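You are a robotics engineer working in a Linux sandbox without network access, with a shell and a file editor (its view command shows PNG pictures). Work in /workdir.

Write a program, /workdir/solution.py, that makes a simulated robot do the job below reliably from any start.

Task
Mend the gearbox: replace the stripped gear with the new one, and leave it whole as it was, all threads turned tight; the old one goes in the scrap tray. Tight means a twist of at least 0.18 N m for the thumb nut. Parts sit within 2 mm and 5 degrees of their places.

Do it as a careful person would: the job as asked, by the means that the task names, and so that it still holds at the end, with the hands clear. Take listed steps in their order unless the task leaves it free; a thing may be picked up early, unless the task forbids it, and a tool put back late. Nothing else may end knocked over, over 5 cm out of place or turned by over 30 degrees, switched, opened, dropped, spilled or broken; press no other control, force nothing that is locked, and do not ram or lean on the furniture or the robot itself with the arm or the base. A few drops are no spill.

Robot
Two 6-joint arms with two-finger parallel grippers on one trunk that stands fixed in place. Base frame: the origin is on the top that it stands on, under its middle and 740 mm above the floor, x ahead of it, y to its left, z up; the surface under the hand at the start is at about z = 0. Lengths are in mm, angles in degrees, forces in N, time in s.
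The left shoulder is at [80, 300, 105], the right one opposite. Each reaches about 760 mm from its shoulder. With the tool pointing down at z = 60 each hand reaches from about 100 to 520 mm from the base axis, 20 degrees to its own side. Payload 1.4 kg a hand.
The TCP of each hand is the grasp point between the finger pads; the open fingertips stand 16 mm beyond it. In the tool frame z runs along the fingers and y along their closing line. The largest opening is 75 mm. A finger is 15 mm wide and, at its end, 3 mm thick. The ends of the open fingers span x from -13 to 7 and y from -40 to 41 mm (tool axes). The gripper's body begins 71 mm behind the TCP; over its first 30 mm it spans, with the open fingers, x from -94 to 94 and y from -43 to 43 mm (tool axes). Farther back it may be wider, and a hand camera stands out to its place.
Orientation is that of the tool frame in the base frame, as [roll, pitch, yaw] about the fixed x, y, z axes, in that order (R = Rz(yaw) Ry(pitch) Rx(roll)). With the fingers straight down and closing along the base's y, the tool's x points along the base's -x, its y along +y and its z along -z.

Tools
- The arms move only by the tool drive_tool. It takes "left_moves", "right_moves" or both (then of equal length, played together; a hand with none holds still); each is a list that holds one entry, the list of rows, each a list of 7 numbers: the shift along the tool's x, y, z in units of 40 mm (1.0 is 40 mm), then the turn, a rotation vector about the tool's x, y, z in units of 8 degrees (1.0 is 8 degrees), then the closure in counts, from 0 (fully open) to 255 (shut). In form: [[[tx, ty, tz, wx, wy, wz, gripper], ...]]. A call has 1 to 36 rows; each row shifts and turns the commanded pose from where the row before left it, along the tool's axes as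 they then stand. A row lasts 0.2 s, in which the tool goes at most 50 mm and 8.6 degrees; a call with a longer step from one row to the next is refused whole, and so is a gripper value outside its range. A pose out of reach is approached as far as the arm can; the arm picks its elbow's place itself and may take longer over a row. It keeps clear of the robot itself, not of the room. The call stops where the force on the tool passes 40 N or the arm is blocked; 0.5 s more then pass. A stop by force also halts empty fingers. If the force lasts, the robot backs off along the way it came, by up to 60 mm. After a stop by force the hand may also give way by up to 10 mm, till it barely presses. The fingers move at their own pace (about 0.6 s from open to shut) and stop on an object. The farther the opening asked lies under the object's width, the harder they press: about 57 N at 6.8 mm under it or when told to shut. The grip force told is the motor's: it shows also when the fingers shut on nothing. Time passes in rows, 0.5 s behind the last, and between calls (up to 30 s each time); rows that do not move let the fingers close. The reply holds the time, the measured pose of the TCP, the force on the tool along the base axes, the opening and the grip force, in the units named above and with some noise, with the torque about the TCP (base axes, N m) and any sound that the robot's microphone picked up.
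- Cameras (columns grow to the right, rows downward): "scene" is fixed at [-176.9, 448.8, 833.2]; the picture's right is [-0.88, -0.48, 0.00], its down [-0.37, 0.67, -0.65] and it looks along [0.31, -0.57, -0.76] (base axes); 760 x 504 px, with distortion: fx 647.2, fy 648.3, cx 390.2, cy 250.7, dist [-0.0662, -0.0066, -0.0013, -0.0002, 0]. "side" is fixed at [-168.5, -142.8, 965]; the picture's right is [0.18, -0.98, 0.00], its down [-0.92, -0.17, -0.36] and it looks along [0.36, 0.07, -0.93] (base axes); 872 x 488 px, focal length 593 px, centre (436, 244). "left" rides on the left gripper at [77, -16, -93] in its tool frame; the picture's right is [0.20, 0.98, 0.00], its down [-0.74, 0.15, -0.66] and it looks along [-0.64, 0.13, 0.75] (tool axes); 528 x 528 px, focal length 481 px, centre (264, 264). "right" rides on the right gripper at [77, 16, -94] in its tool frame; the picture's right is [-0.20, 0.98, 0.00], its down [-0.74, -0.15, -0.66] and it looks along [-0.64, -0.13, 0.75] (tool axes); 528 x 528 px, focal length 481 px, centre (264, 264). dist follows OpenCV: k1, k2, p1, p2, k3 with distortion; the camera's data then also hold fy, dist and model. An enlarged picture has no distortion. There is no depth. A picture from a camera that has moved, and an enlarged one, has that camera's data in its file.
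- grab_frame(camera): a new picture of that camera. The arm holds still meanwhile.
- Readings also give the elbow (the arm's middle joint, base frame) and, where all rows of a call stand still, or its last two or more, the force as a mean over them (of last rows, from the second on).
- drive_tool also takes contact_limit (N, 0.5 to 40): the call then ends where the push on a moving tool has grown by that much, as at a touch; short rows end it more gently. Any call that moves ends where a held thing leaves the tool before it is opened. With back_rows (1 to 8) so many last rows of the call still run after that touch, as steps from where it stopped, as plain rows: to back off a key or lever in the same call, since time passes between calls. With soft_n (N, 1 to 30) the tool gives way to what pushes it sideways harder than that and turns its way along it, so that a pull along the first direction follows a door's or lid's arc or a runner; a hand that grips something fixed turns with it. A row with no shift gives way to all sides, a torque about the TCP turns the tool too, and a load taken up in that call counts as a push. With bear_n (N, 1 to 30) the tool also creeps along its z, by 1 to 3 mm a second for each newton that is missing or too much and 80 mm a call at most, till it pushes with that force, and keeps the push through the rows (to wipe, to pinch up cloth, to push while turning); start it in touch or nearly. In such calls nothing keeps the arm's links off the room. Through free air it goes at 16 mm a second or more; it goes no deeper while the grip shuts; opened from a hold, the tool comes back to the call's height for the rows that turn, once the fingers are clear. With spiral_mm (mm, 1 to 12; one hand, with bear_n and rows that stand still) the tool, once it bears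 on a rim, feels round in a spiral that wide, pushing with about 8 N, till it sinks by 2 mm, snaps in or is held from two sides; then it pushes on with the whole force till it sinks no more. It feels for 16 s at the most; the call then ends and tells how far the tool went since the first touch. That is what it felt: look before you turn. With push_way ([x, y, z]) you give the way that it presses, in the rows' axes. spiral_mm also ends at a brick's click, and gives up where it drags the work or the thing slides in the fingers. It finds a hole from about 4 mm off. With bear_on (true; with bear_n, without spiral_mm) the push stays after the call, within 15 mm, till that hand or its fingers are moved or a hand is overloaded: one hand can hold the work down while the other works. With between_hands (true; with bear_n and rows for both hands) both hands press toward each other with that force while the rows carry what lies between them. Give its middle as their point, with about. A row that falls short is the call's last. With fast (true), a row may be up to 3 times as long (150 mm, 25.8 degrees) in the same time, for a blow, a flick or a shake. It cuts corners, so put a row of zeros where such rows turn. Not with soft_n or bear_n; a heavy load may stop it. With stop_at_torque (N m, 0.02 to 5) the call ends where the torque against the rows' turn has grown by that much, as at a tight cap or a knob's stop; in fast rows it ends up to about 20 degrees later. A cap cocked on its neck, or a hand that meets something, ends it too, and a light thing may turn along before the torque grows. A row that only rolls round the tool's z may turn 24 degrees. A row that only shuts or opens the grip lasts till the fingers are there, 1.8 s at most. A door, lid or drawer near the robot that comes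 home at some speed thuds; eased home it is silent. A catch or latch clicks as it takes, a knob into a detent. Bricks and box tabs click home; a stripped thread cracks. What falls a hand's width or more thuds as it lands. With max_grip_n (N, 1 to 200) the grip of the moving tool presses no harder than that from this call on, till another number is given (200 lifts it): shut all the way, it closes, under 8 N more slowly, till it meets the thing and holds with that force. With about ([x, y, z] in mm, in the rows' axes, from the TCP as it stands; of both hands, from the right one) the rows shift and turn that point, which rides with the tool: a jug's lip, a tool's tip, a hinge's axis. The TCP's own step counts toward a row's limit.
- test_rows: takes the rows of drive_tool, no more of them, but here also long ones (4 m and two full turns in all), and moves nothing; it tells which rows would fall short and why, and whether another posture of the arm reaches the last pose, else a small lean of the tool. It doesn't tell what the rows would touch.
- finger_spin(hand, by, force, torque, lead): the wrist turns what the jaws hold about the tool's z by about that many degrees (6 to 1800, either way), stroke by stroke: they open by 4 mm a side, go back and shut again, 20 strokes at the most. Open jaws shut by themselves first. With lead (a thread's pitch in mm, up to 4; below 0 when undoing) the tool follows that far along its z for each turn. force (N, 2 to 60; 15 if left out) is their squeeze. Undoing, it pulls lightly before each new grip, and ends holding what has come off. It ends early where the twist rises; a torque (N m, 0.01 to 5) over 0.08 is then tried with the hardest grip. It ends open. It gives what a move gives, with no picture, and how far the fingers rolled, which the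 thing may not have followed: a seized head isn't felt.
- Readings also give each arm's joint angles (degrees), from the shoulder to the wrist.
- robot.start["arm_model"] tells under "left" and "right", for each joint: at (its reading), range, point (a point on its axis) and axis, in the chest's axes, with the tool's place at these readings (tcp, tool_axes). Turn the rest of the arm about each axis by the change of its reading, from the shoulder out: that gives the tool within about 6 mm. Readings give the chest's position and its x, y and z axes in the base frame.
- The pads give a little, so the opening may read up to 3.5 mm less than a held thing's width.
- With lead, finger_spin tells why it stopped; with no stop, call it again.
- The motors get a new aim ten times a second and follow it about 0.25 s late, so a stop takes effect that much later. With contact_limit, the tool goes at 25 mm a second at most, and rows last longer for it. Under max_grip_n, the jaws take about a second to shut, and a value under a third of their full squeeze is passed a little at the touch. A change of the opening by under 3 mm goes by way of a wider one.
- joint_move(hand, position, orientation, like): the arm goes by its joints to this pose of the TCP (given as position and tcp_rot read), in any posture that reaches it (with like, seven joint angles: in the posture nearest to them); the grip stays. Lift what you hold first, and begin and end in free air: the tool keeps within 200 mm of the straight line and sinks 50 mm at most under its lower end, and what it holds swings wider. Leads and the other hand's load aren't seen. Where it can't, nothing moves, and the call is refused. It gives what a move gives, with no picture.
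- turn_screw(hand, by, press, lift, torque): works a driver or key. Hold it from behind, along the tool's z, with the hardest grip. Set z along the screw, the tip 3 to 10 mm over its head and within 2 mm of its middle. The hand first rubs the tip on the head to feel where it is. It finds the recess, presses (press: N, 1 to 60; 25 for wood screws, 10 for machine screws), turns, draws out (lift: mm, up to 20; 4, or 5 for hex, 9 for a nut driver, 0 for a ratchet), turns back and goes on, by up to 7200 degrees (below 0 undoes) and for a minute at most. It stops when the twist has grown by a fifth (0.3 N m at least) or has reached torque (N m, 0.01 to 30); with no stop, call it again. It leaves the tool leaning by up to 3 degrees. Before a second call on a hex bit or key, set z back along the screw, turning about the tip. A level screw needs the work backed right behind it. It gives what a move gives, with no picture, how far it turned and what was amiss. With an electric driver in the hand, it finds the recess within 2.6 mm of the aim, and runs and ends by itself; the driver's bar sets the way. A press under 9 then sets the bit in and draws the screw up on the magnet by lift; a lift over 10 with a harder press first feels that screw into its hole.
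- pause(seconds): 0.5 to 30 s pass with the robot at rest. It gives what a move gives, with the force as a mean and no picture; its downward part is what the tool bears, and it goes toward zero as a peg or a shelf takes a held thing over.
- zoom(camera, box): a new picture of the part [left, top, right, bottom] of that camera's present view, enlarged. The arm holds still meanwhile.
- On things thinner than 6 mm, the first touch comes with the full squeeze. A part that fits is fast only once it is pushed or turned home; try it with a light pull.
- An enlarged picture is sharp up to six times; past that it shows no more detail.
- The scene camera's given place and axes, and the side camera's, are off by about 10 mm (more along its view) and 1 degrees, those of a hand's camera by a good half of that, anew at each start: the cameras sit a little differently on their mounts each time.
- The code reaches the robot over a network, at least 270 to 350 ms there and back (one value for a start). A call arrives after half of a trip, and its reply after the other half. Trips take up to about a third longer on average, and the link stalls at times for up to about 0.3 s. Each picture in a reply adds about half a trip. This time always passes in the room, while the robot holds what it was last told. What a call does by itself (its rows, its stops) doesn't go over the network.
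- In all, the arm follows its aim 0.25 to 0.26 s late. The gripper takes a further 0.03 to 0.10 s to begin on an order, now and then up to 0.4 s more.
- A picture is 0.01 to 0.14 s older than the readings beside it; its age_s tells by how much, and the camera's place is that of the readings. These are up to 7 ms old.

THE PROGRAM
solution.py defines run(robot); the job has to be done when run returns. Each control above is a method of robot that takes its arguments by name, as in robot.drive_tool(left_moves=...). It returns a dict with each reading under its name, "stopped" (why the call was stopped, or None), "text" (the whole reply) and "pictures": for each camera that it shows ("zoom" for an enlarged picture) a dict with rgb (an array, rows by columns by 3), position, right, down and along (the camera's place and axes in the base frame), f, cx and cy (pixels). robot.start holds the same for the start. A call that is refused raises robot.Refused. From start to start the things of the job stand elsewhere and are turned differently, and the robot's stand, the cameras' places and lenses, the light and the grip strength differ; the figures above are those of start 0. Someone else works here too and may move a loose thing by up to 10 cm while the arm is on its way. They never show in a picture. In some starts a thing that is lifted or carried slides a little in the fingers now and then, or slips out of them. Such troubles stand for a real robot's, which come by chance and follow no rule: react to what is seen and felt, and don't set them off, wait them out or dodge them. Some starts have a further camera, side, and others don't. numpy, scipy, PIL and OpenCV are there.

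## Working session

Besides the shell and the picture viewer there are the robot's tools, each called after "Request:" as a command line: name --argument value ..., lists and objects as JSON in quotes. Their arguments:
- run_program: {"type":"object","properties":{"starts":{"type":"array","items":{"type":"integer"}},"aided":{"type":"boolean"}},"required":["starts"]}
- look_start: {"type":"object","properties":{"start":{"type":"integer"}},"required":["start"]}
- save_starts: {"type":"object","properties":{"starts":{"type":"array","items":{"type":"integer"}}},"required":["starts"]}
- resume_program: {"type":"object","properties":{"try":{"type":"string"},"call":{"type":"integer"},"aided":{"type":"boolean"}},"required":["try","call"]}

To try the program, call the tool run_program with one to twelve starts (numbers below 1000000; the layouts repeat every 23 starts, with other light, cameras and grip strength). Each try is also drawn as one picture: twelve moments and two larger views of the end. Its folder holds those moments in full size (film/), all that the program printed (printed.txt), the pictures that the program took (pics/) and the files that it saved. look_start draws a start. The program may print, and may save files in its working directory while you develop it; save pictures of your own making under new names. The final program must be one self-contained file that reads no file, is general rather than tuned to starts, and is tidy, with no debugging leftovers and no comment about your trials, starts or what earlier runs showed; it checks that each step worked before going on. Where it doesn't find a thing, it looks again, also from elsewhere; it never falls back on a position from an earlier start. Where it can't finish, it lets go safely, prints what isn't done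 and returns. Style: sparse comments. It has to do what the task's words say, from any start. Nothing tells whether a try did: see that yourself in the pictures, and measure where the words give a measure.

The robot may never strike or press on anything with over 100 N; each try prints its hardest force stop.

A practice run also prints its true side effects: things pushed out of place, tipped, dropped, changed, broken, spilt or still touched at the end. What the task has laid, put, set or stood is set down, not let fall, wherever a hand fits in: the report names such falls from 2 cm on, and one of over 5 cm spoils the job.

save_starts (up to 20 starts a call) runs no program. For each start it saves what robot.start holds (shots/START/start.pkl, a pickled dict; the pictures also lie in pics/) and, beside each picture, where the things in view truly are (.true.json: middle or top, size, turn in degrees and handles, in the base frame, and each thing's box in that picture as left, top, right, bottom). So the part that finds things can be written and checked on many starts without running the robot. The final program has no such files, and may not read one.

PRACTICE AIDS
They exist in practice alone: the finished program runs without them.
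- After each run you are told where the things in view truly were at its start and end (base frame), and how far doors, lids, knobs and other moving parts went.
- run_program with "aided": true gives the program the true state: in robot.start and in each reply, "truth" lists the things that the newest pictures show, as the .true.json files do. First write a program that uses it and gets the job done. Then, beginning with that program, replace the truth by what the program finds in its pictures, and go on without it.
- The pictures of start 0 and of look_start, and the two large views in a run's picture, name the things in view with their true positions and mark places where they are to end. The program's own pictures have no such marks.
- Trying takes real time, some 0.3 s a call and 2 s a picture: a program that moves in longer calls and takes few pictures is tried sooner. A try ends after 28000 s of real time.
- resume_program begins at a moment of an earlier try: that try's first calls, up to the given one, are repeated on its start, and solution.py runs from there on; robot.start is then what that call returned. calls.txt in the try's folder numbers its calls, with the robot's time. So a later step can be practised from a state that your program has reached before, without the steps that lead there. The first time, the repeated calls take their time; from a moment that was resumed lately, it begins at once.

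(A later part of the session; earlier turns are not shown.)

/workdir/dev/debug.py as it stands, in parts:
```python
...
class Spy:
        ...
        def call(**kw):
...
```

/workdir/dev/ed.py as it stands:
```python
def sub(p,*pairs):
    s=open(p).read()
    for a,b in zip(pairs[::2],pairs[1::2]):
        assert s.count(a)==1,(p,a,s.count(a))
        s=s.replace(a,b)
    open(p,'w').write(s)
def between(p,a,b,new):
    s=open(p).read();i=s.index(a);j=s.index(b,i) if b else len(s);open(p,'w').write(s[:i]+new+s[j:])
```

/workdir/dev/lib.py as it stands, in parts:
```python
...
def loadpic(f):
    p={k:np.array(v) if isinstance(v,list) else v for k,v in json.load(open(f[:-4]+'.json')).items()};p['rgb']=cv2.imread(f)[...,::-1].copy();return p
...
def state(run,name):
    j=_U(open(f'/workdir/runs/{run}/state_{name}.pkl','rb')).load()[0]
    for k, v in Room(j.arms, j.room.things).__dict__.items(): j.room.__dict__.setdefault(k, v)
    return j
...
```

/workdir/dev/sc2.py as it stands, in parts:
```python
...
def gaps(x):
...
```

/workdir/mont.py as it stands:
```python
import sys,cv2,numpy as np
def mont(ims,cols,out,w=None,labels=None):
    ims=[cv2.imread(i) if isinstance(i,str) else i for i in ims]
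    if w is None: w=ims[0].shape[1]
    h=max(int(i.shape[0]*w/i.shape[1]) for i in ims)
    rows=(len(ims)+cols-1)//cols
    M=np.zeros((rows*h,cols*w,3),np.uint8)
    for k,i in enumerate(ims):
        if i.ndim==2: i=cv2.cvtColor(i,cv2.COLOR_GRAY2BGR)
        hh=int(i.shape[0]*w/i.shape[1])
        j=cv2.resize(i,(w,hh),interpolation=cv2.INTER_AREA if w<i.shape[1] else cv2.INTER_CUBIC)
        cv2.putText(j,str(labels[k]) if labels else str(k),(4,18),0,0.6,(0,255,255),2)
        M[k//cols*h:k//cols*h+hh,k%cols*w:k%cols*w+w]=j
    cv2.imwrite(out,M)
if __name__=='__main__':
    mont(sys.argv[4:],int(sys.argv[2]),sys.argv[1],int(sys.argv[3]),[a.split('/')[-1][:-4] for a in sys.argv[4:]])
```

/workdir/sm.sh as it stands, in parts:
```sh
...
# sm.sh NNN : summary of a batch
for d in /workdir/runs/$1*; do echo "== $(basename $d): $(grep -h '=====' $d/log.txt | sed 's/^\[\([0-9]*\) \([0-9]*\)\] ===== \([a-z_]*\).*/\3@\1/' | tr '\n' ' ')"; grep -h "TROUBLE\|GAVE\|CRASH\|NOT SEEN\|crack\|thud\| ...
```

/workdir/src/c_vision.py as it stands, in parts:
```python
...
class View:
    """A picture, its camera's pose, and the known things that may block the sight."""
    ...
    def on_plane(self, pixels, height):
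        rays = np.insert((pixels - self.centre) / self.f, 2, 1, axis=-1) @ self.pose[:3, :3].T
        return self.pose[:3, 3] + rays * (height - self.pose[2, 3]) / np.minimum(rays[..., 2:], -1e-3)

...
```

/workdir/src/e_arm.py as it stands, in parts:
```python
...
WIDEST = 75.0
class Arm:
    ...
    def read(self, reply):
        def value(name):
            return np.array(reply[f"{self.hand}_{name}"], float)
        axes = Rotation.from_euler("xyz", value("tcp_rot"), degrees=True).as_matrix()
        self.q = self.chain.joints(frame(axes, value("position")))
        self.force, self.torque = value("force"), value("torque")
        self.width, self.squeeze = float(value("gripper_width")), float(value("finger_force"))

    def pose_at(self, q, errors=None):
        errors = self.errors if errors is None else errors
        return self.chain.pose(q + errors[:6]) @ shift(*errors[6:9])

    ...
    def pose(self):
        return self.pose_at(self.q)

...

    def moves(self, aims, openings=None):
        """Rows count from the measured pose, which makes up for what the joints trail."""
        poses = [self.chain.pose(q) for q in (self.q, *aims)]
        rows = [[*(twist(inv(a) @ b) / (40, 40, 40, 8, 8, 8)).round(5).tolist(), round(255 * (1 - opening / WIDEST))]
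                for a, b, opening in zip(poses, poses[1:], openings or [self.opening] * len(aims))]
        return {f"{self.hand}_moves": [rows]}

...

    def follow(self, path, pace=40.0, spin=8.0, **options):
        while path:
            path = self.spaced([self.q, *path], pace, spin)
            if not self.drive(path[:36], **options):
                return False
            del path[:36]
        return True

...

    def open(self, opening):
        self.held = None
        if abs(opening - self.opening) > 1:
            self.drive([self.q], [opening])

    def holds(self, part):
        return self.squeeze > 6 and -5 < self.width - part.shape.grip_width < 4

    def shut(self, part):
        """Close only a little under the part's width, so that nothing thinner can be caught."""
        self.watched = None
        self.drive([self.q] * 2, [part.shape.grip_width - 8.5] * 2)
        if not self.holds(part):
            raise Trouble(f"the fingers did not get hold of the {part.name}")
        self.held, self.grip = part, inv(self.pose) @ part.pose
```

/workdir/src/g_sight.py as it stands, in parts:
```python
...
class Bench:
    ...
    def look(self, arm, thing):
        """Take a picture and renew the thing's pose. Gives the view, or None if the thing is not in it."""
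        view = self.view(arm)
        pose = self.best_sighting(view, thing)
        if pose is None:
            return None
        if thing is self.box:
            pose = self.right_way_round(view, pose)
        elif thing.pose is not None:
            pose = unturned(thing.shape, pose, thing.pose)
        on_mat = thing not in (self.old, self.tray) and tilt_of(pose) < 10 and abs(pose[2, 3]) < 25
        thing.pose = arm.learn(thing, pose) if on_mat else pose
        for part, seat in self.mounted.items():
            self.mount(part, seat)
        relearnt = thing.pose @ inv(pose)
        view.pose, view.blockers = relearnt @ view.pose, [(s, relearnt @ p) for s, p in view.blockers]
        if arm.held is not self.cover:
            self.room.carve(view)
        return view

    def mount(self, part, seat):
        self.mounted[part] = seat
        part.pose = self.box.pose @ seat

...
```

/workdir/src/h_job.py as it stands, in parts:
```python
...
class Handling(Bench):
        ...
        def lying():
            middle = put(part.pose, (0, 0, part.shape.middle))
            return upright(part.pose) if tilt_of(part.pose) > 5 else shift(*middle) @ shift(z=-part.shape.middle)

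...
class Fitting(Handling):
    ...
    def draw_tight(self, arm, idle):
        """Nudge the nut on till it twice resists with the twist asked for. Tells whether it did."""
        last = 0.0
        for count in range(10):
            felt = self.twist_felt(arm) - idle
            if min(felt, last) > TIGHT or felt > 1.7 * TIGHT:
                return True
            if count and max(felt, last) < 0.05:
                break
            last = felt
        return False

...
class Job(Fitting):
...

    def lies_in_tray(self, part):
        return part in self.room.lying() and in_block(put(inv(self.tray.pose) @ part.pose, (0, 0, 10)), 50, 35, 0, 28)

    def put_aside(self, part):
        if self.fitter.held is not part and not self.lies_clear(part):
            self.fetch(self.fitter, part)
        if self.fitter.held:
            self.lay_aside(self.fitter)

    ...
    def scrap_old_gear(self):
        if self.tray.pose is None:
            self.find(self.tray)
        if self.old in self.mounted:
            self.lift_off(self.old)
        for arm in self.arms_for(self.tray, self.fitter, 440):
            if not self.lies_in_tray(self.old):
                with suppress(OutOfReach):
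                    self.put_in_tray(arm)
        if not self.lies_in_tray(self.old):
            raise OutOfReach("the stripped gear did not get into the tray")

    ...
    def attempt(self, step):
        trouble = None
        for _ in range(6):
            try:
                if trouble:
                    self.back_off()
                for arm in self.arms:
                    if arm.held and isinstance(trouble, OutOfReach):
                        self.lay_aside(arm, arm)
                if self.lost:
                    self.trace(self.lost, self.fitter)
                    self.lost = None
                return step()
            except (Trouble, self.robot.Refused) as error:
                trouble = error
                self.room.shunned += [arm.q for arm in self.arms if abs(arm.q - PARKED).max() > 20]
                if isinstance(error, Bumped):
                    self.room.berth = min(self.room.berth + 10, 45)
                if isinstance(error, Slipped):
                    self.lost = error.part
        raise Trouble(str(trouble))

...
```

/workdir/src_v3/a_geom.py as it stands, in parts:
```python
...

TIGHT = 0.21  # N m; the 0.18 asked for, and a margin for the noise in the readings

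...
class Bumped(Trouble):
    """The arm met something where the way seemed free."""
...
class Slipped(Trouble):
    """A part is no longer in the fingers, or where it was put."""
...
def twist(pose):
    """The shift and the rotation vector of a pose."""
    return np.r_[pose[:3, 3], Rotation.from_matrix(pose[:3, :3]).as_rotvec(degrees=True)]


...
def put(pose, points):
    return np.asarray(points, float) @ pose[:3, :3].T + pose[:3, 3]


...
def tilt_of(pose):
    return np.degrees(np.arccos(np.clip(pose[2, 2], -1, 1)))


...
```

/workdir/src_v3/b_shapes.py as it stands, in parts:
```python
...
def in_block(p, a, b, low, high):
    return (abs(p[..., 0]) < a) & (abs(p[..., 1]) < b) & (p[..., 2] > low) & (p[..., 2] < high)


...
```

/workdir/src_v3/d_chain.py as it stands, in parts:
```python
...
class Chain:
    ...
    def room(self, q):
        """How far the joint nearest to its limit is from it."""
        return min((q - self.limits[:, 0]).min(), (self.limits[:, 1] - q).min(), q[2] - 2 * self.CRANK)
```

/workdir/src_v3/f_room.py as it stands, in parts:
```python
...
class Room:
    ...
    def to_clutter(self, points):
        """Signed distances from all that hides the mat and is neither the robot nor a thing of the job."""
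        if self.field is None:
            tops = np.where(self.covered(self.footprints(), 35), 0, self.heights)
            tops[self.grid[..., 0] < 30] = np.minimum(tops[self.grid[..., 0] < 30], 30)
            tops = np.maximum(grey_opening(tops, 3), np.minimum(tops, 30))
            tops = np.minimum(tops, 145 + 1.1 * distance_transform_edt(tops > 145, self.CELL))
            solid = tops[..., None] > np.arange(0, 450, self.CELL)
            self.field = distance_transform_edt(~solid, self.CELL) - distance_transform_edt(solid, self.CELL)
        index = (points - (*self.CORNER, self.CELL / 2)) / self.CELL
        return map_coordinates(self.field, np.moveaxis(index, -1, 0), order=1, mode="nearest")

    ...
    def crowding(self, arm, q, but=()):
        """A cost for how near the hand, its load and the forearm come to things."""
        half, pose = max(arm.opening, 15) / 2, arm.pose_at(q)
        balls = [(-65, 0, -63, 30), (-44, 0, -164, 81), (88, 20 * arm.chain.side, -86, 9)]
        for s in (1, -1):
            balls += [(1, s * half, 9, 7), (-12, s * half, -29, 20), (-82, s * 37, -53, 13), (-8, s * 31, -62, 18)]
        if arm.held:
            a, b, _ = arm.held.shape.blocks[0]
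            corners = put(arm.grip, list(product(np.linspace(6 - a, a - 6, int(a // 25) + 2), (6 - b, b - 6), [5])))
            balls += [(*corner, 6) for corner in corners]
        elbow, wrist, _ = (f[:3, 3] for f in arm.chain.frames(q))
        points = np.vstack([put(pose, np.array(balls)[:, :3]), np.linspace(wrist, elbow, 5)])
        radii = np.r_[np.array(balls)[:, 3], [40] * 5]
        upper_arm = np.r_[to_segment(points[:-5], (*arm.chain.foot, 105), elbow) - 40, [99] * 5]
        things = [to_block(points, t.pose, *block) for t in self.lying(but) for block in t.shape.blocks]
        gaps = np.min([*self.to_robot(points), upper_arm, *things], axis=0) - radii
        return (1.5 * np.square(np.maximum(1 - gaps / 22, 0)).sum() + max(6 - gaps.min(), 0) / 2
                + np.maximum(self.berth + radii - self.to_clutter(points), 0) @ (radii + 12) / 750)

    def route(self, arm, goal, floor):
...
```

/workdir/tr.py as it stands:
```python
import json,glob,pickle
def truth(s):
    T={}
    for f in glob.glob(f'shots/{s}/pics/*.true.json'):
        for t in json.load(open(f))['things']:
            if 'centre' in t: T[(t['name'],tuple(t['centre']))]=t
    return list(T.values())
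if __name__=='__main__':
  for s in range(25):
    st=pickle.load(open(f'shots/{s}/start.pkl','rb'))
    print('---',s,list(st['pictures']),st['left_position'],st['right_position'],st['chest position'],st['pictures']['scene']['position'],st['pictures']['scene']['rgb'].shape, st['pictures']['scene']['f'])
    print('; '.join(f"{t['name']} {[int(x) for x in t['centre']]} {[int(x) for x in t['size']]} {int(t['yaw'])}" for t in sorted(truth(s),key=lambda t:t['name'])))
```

View /tmp/a.png

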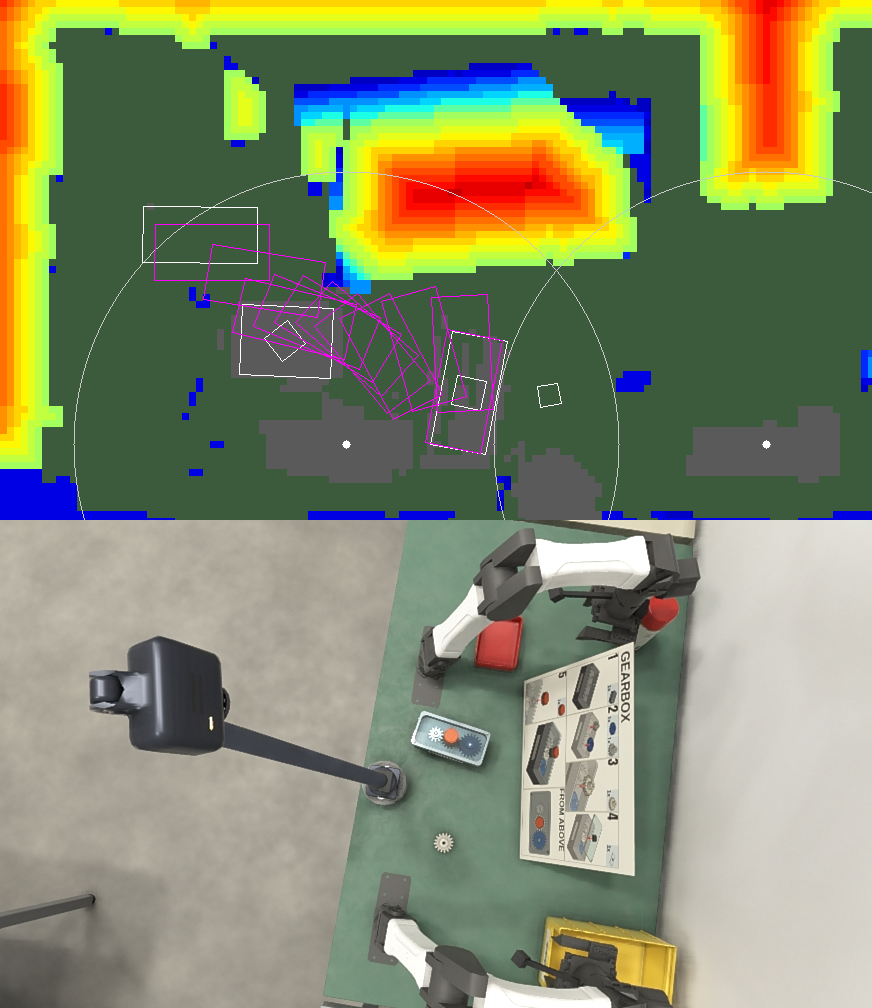

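```bash
cd /workdir && python3 - <<'E'
exec(open('dev/lib.py').read())
v=View(loadpic('runs/027_start15/pics/000_side.png'))
print(v.on_plane(np.array([[524,162],[520,339.]]),0), v.on_plane(np.array([[634,123],[634,355.]]),265))
j=state('027_start15','fit_cover');r=j.room;r.to_clutter(np.zeros((1,3)));H=(r.field<0).sum(2)*10
for y in (330,310,290,270,250,200): print(y,H[58:84:2,(y+800)//10], r.heights[58:84:2,(y+800)//10])
print(r.misplaced)
E
grep -n "^.22[1-4] \|^.23[2-5] " runs/027_start15/log.txt | cut -c1-330; cat runs/027_start15/printed.txt
```

```text
[[ 300.41  305.15    0.  ]
 [ 348.57 -113.93    0.  ]] [[451.37 321.1  265.  ]
 [495.82 -95.57 265.  ]]
330 [  0  20   0   0   0   0   0   0 160 170 170 170 140] [  0.  15.   0.   0.   0.   0.   0.   0. 400. 400. 400. 180. 140.]
310 [  0  20  50 140 170 170  80  60  50  30  20 160 140] [ 60.  15.  45. 140. 180. 220.  75.  60.  45.  30.  15. 180. 140.]
290 [ 80  90 140 170 180 180 170 170 170 170 170 160 140] [ 75.  90. 140. 180. 220. 260. 400. 400. 400. 280. 240. 180. 140.]
270 [ 80 140 170 180 200 200 190 190 190 190 190 170 140] [ 90. 140. 180. 220. 240. 400. 400. 400. 400. 280. 240. 200. 140.]
250 [  0 160 180 200 210 220 220 220 220 220 200 180 160] [  0. 160. 200. 240. 280. 400. 400. 400. 400. 280. 240. 200. 160.]
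200 [  0   0 170 190 220 240 260 270 250 230 200 180 160] [  0.   0. 400. 400. 400. 400. 400. 400. 400. 400. 260. 200. 160.]
{'scene': array([ 23.28, -22.56]), 'side': array([8.11, 3.45])}
265:[221 346]    l open<pick_up<fetch<fit 1 p [128.1 124.8 121.6] F [-1.1  0.2  0.3] Tz 0.01 w 45.7 0.0
266:[221 346] ranked l 136 [0.1 0.3 0.3 0.7] [-32.  31.  80.  68.  88. -25.] cpu 0.2
267:[222 346] route z 120 119 117 115 138 160 182 179 200 197 192 188 184 179 149 145 115 84 79 54 worst 0.0 cpu 1.2
268:[224 353]    l travel<approach<go 19 p [366.5 506.   60.6] F [-1.2 -1.1 -1. ] Tz -0.01 w 45.7 0.1
278:[232 362] grip cover [  0.6   0.3 -22.5   0.7  -1.3  89.5]
279:[232 362] ranked l 1 [0.2] [ 71. -10. 112.  77.  87. -23.] cpu 0.1
280:[233 362] route z 71 71 77 102 133 139 145 150 156 161 141 146 151 130 135 139 142 146 123 126 128 worst 0.3 cpu 1.6
281:[235 370]    l travel<approach<go 22 p [129.2 122.7 130.9] F [ 0.3 -0.8 -0.1] Tz 0.01 w 24.9 57.3
```

```bash
cd /workdir && for s in 12 20 16 15 9; do echo == $s; grep -B2 -A40 -m1 "turn_nut<twist_felt" runs/027_start$s/log.txt | grep "turn_nut\|TWIST\|shut<\|open<" | sed 's/  */ /g; s/<[a-z_<]*//; s/fast=False//; s/\[ /[/g' | awk '/TWIST/{printf " T=%s",$4;next}{printf "\n%s",$0}'; echo; grep "turn_nut<tighten" runs/027_start$s/log.txt | sed 's/.*Tz \([-0-9.]*\).*/\1/' | tr '\n' ' '; echo; done
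```

```text
== 12

[413 630] r shut 2 p [147. -26.6 105.3] F [-0.4 -2.4 0.1] Tz 0.0 w 30.3 52.2
[414 631] r turn_nut 1  p [147. -26.7 105.3] F [0.7 1.2 0.3] Tz 0.09 w 30.3 51.6 T=0.1
[417 635] r turn_nut 1  p [147.2 -26.9 105.4] F [-0.5 -2.8 0.6] Tz 0.21 w 30.3 51.5 T=0.137
[420 638] r turn_nut 1  p [146.3 -26.9 105.8] F [1. -3.7 -0.1] Tz 0.34 w 30.3 51.9 T=0.23
[423 642] r turn_nut 1  p [146.6 -26.9 106. ] F [1.5 1.7 0.3] Tz 0.31 w 30.3 51.6 T=0.263
[426 646] r turn_nut 1  p [145.2 -26. 105.9] F [-1.5 -1.8 -0.8] Tz 0.35 w 30.3 51.8 T=0.247
[429 649] r turn_nut 1  p [145.3 -25.9 105.9] F [0.1 0. 0.1] Tz 0.4 w 30.3 51.8 T=0.32
[432 653] r turn_nut 1  p [144.6 -24.4 106.1] F [-2.7 -1.4 0.4] Tz 0.45 w 30.3 52.3 T=0.377
[435 656] r open 1 p [146.1 -26.3 105.6] F [0. -0.3 -0.7] Tz 0.01 w 47.5 0.0
[437 659] r open 1 p [146.8 -25.9 127.3] F [-0.7 -0.3 0.7] Tz -0.03 w 74.8 0.1
0.06 0.02 0.05 0.06 0.01 0.05 0.06 0.02 0.08 0.04 0.05 0.03 0.03 -0.04 
== 20

[416 625] r shut 2 p [176. 13.5 106.9] F [0.4 -0.3 0.2] Tz 0.02 w 30.6 56.0
[417 626] r turn_nut 1  p [175.7 13.5 106.8] F [0.6 -0.5 -0.6] Tz 0.17 w 30.6 56.3 T=0.137
[420 630] r turn_nut 1  p [175.6 13.5 106.4] F [0.1 -3.3 -0.1] Tz 0.3 w 30.6 55.9 T=0.187
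[423 633] r turn_nut 1  p [175.4 13.7 106.2] F [-1.1 -4.9 -0.2] Tz 0.24 w 30.6 56.7 T=0.18
[426 637] r turn_nut 1  p [174.4 13.9 106.1] F [0.8 -2.3 0.4] Tz 0.33 w 30.6 56.3 T=0.243
[429 641] r turn_nut 1  p [174. 14.7 106.1] F [-1.1 -2. 0.2] Tz 0.37 w 30.6 56.9 T=0.253
[432 644] r turn_nut 1  p [174.1 14.7 105.9] F [-0.9 1.3 -1. ] Tz 0.44 w 30.6 56.0 T=0.407
[435 648] r open 1 p [174.2 14.6 106.5] F [-0.2 -1.1 -0.2] Tz 0.0 w 47.8 0.1
[437 651] r open 1 p [175. 13.5 127.1] F [-0.6 -0.9 -0.4] Tz -0.04 w 74.8 0.1
0.05 0.05 0.03 0.04 0.02 -0.01 0.0 0.08 0.05 0.06 0.04 0.05 0.03 -0.07 
== 16

[395 597] l shut 2 p [150.2 14.6 106.3] F [0.3 -0.7 -0.5] Tz -0.09 w 30.2 49.8
[396 598] l turn_nut 1  p [150.5 14.4 106.2] F [-2.6 3. -0.8] Tz 0.19 w 30.2 50.3 T=0.133
[399 601] l turn_nut 1  p [150.2 14.3 106.1] F [-2.7 0.4 -0.2] Tz 0.32 w 30.2 49.9 T=0.213
[402 605] l turn_nut 1  p [150.6 14.3 106. ] F [-2.9 1.5 -0.5] Tz 0.3 w 30.2 49.4 T=0.24
[405 608] l turn_nut 1  p [149.6 14.2 105.7] F [-1.6 1.8 0.3] Tz 0.37 w 30.1 48.9 T=0.273
[408 612] l turn_nut 1  p [150.7 14.4 106. ] F [0.1 -2.6 1.9] Tz 0.23 w 30.0 46.8 T=0.217
[411 616] l turn_nut 1  p [150.5 14. 106. ] F [0.6 -2. 2. ] Tz 0.44 w 30.0 46.7 T=0.367
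[414 619] l turn_nut 1  p [150.5 13.6 105.7] F [0.2 2.3 -0.2] Tz 0.53 w 30.0 46.4 T=0.453
[417 623] l open 1 p [150.7 14.7 105.7] F [-0.2 0. 0.1] Tz 0.0 w 48.0 0.1
[419 625] l open 1 p [150.1 14.5 127.7] F [0.9 0.6 0.1] Tz 0.01 w 74.7 0.1
0.0 0.04 0.06 0.07 0.05 0.0 0.04 0.04 0.05 0.07 0.05 0.05 0.02 -0.08 
== 15

[368 594] l shut 2 p [131. 119.1 106. ] F [1.1 0.2 0.2] Tz 0.03 w 30.1 51.4
[369 595] l turn_nut 1  p [130.4 118.7 106. ] F [-1.7 0.6 -1. ] Tz 0.27 w 30.1 51.6 T=0.18
[372 599] l turn_nut 1  p [130. 118.8 106. ] F [4.4 0.8 1. ] Tz 0.31 w 30.1 51.2 T=0.213
[375 603] l turn_nut 1  p [129.3 119.3 106. ] F [0.5 1.7 -0.2] Tz 0.29 w 30.0 51.0 T=0.227
[378 607] l turn_nut 1  p [129. 119.1 106.2] F [2.3 1. 0.4] Tz 0.41 w 30.0 51.6 T=0.3
[381 611] l turn_nut 1  p [128.5 119.4 105.9] F [-0.3 -0.1 0.4] Tz 0.47 w 30.0 51.4 T=0.367
[384 615] l open 1 p [129.1 120.1 106.1] F [0.1 0.4 -0.2] Tz 0.03 w 48.4 0.0
[386 617] l open 1 p [128.4 120.6 128.8] F [0.3 0.7 -1.2] Tz 0.02 w 74.8 0.0
0.06 0.05 0.01 0.06 0.04 0.04 0.06 0.01 0.02 0.03 0.07 0.03 0.03 -0.05 
== 9

[333 499] r shut 2 p [171.3 -123.3 102.2] F [-1.1 0.6 0.2] Tz 0.04 w 30.9 53.6
[334 500] r turn_nut 1  p [171.8 -123.4 102.2] F [-1.9 0.8 0.3] Tz 0.22 w 30.9 52.8 T=0.177
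[337 504] r turn_nut 1  p [172. -123.4 102.2] F [0. -2.1 2.5] Tz 0.32 w 30.9 53.9 T=0.223
[340 508] r turn_nut 1  p [172. -123.6 102.5] F [-3.3 -1. -0.4] Tz 0.37 w 30.9 53.2 T=0.28
[343 511] r turn_nut 1  p [172.4 -123.5 102.5] F [-3.9 1.9 4.8] Tz 0.48 w 30.9 53.1 T=0.35
[346 515] r open 1 p [171.8 -123.2 103.3] F [0.6 -1.4 -1.2] Tz 0.02 w 47.8 0.1
[348 518] r open 1 p [171.4 -123.4 125.1] F [-0.1 0.5 -0.1] Tz 0.03 w 74.7 0.1
0.04 0.04 0.0 0.03 0.04 0.08 0.03 0.02 0.0 0.03 0.05 0.04 0.02 -0.05 
```

```bash
cd /workdir && cat > /tmp/e.py <<'E'
exec(open('dev/ed.py').read())
sub('src/a_geom.py','TIGHT = 0.21  # N m; the 0.18 asked for, and a margin for the noise in the readings','TIGHT = 0.18  # N m')
p='src/e_arm.py'
between(p,'    def moves(','    def follow(','''    def moves(self, aims):
        """Rows count from the measured pose, which makes up for what the joints trail."""
        poses, closure = [self.chain.pose(q) for q in (self.q, *aims)], round(255 * max(1 - self.opening / WIDEST, 0))
        rows = [[*(twist(inv(a) @ b) / (40, 40, 40, 8, 8, 8)).round(5).tolist(), closure] for a, b in zip(poses, poses[1:])]
        return {f"{self.hand}_moves": [rows]}

    def drive(self, aims, **options):
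        """One call. Tells whether it ran to its end."""
        reply = self.robot.drive_tool(**self.moves(aims), **options)
        self.read(reply)
        if self.held and not self.holds(self.held):
            part, self.held = self.held, None
            part.pose = self.pose @ self.grip
            raise Slipped(part, f"the {part.name} slipped out of the fingers")
        if reply["stopped"] and not self.held:
            self.opening = self.width
        short = abs(twist(inv(self.pose) @ self.pose_at(aims[-1]))).max() if "out of reach" in reply["text"] else 0
        whole = not reply["stopped"] and short < 10
        if not whole and not options.keys() & {"contact_limit", "stop_at_torque"}:
            raise Bumped(f"the {self.hand} arm was stopped: {reply['stopped'] or 'out of reach'}")
        return whole

''')
between(p,'    def open(','        if not self.holds(part):','''    def open(self, opening):
        self.held = None
        if abs(opening - self.opening) > 1:
            self.opening = opening
            self.drive([self.q])

    def holds(self, part):
        if self.squeeze <= 6:
            self.read(self.robot.pause(seconds=0.7))
        return self.squeeze > 6 and -5 < self.width - part.shape.grip_width < 4

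    def shut(self, part):
        """Close only a little under the part's width, so that nothing thinner can be caught."""
        self.watched, self.opening = None, part.shape.grip_width - 8.5
        self.drive([self.q] * 2)
''')
sub('src/f_room.py','''distance_transform_edt(tops > 145, self.CELL))''','''distance_transform_edt(tops > 145, (self.CELL, 4 * self.CELL)))''',
'''        return (1.5 * np.square(np.maximum(1 - gaps / 22, 0)).sum() + max(6 - gaps.min(), 0) / 2
                + np.maximum(self.berth + radii - self.to_clutter(points), 0) @ (radii + 12) / 750)
''','''        lack = self.berth + radii - self.to_clutter(points)
        return (1.5 * np.square(np.maximum(1 - gaps / 22, 0)).sum() + max(6 - gaps.min(), 0) / 2
                + (np.maximum(lack, 0) + np.clip(lack + 30, 0, 30) / 7) @ (radii + 12) / 750)
''')
sub('src/g_sight.py','''        on_mat = thing not in (self.old, self.tray) and tilt_of(pose) < 10 and abs(pose[2, 3]) < 25
''','''        on_mat = thing is not self.tray and not self.in_tray(pose) and tilt_of(pose) < 10 and abs(pose[2, 3]) < 25
''','''    def mount(self, part, seat):''','''    def in_tray(self, pose):
        return self.tray.pose is not None and in_block(put(inv(self.tray.pose) @ pose, (0, 0, 10)), 55, 40, -5, 28)

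    def mount(self, part, seat):''')
p='src/h_job.py'
between(p,'    def lies_in_tray(','    def put_aside(','''    def is_scrapped(self):
        return self.old in self.room.lying() and self.in_tray(self.old.pose)

''')
s=open(p).read().replace('self.lies_in_tray(self.old)','self.is_scrapped()');open(p,'w').write(s)
sub(p,'''            if min(felt, last) > TIGHT or felt > 1.7 * TIGHT:''','''            margin = 0.03 if count < 6 else 0.0
            if min(felt, last) > TIGHT + margin or felt > 2 * TIGHT:''','''        trouble = None
        for _ in range(6):''','''        trouble = None
        for _ in range(8):''')
E
python3 /tmp/e.py; OVER=0 ./build.sh
```

```text
(no output)
```

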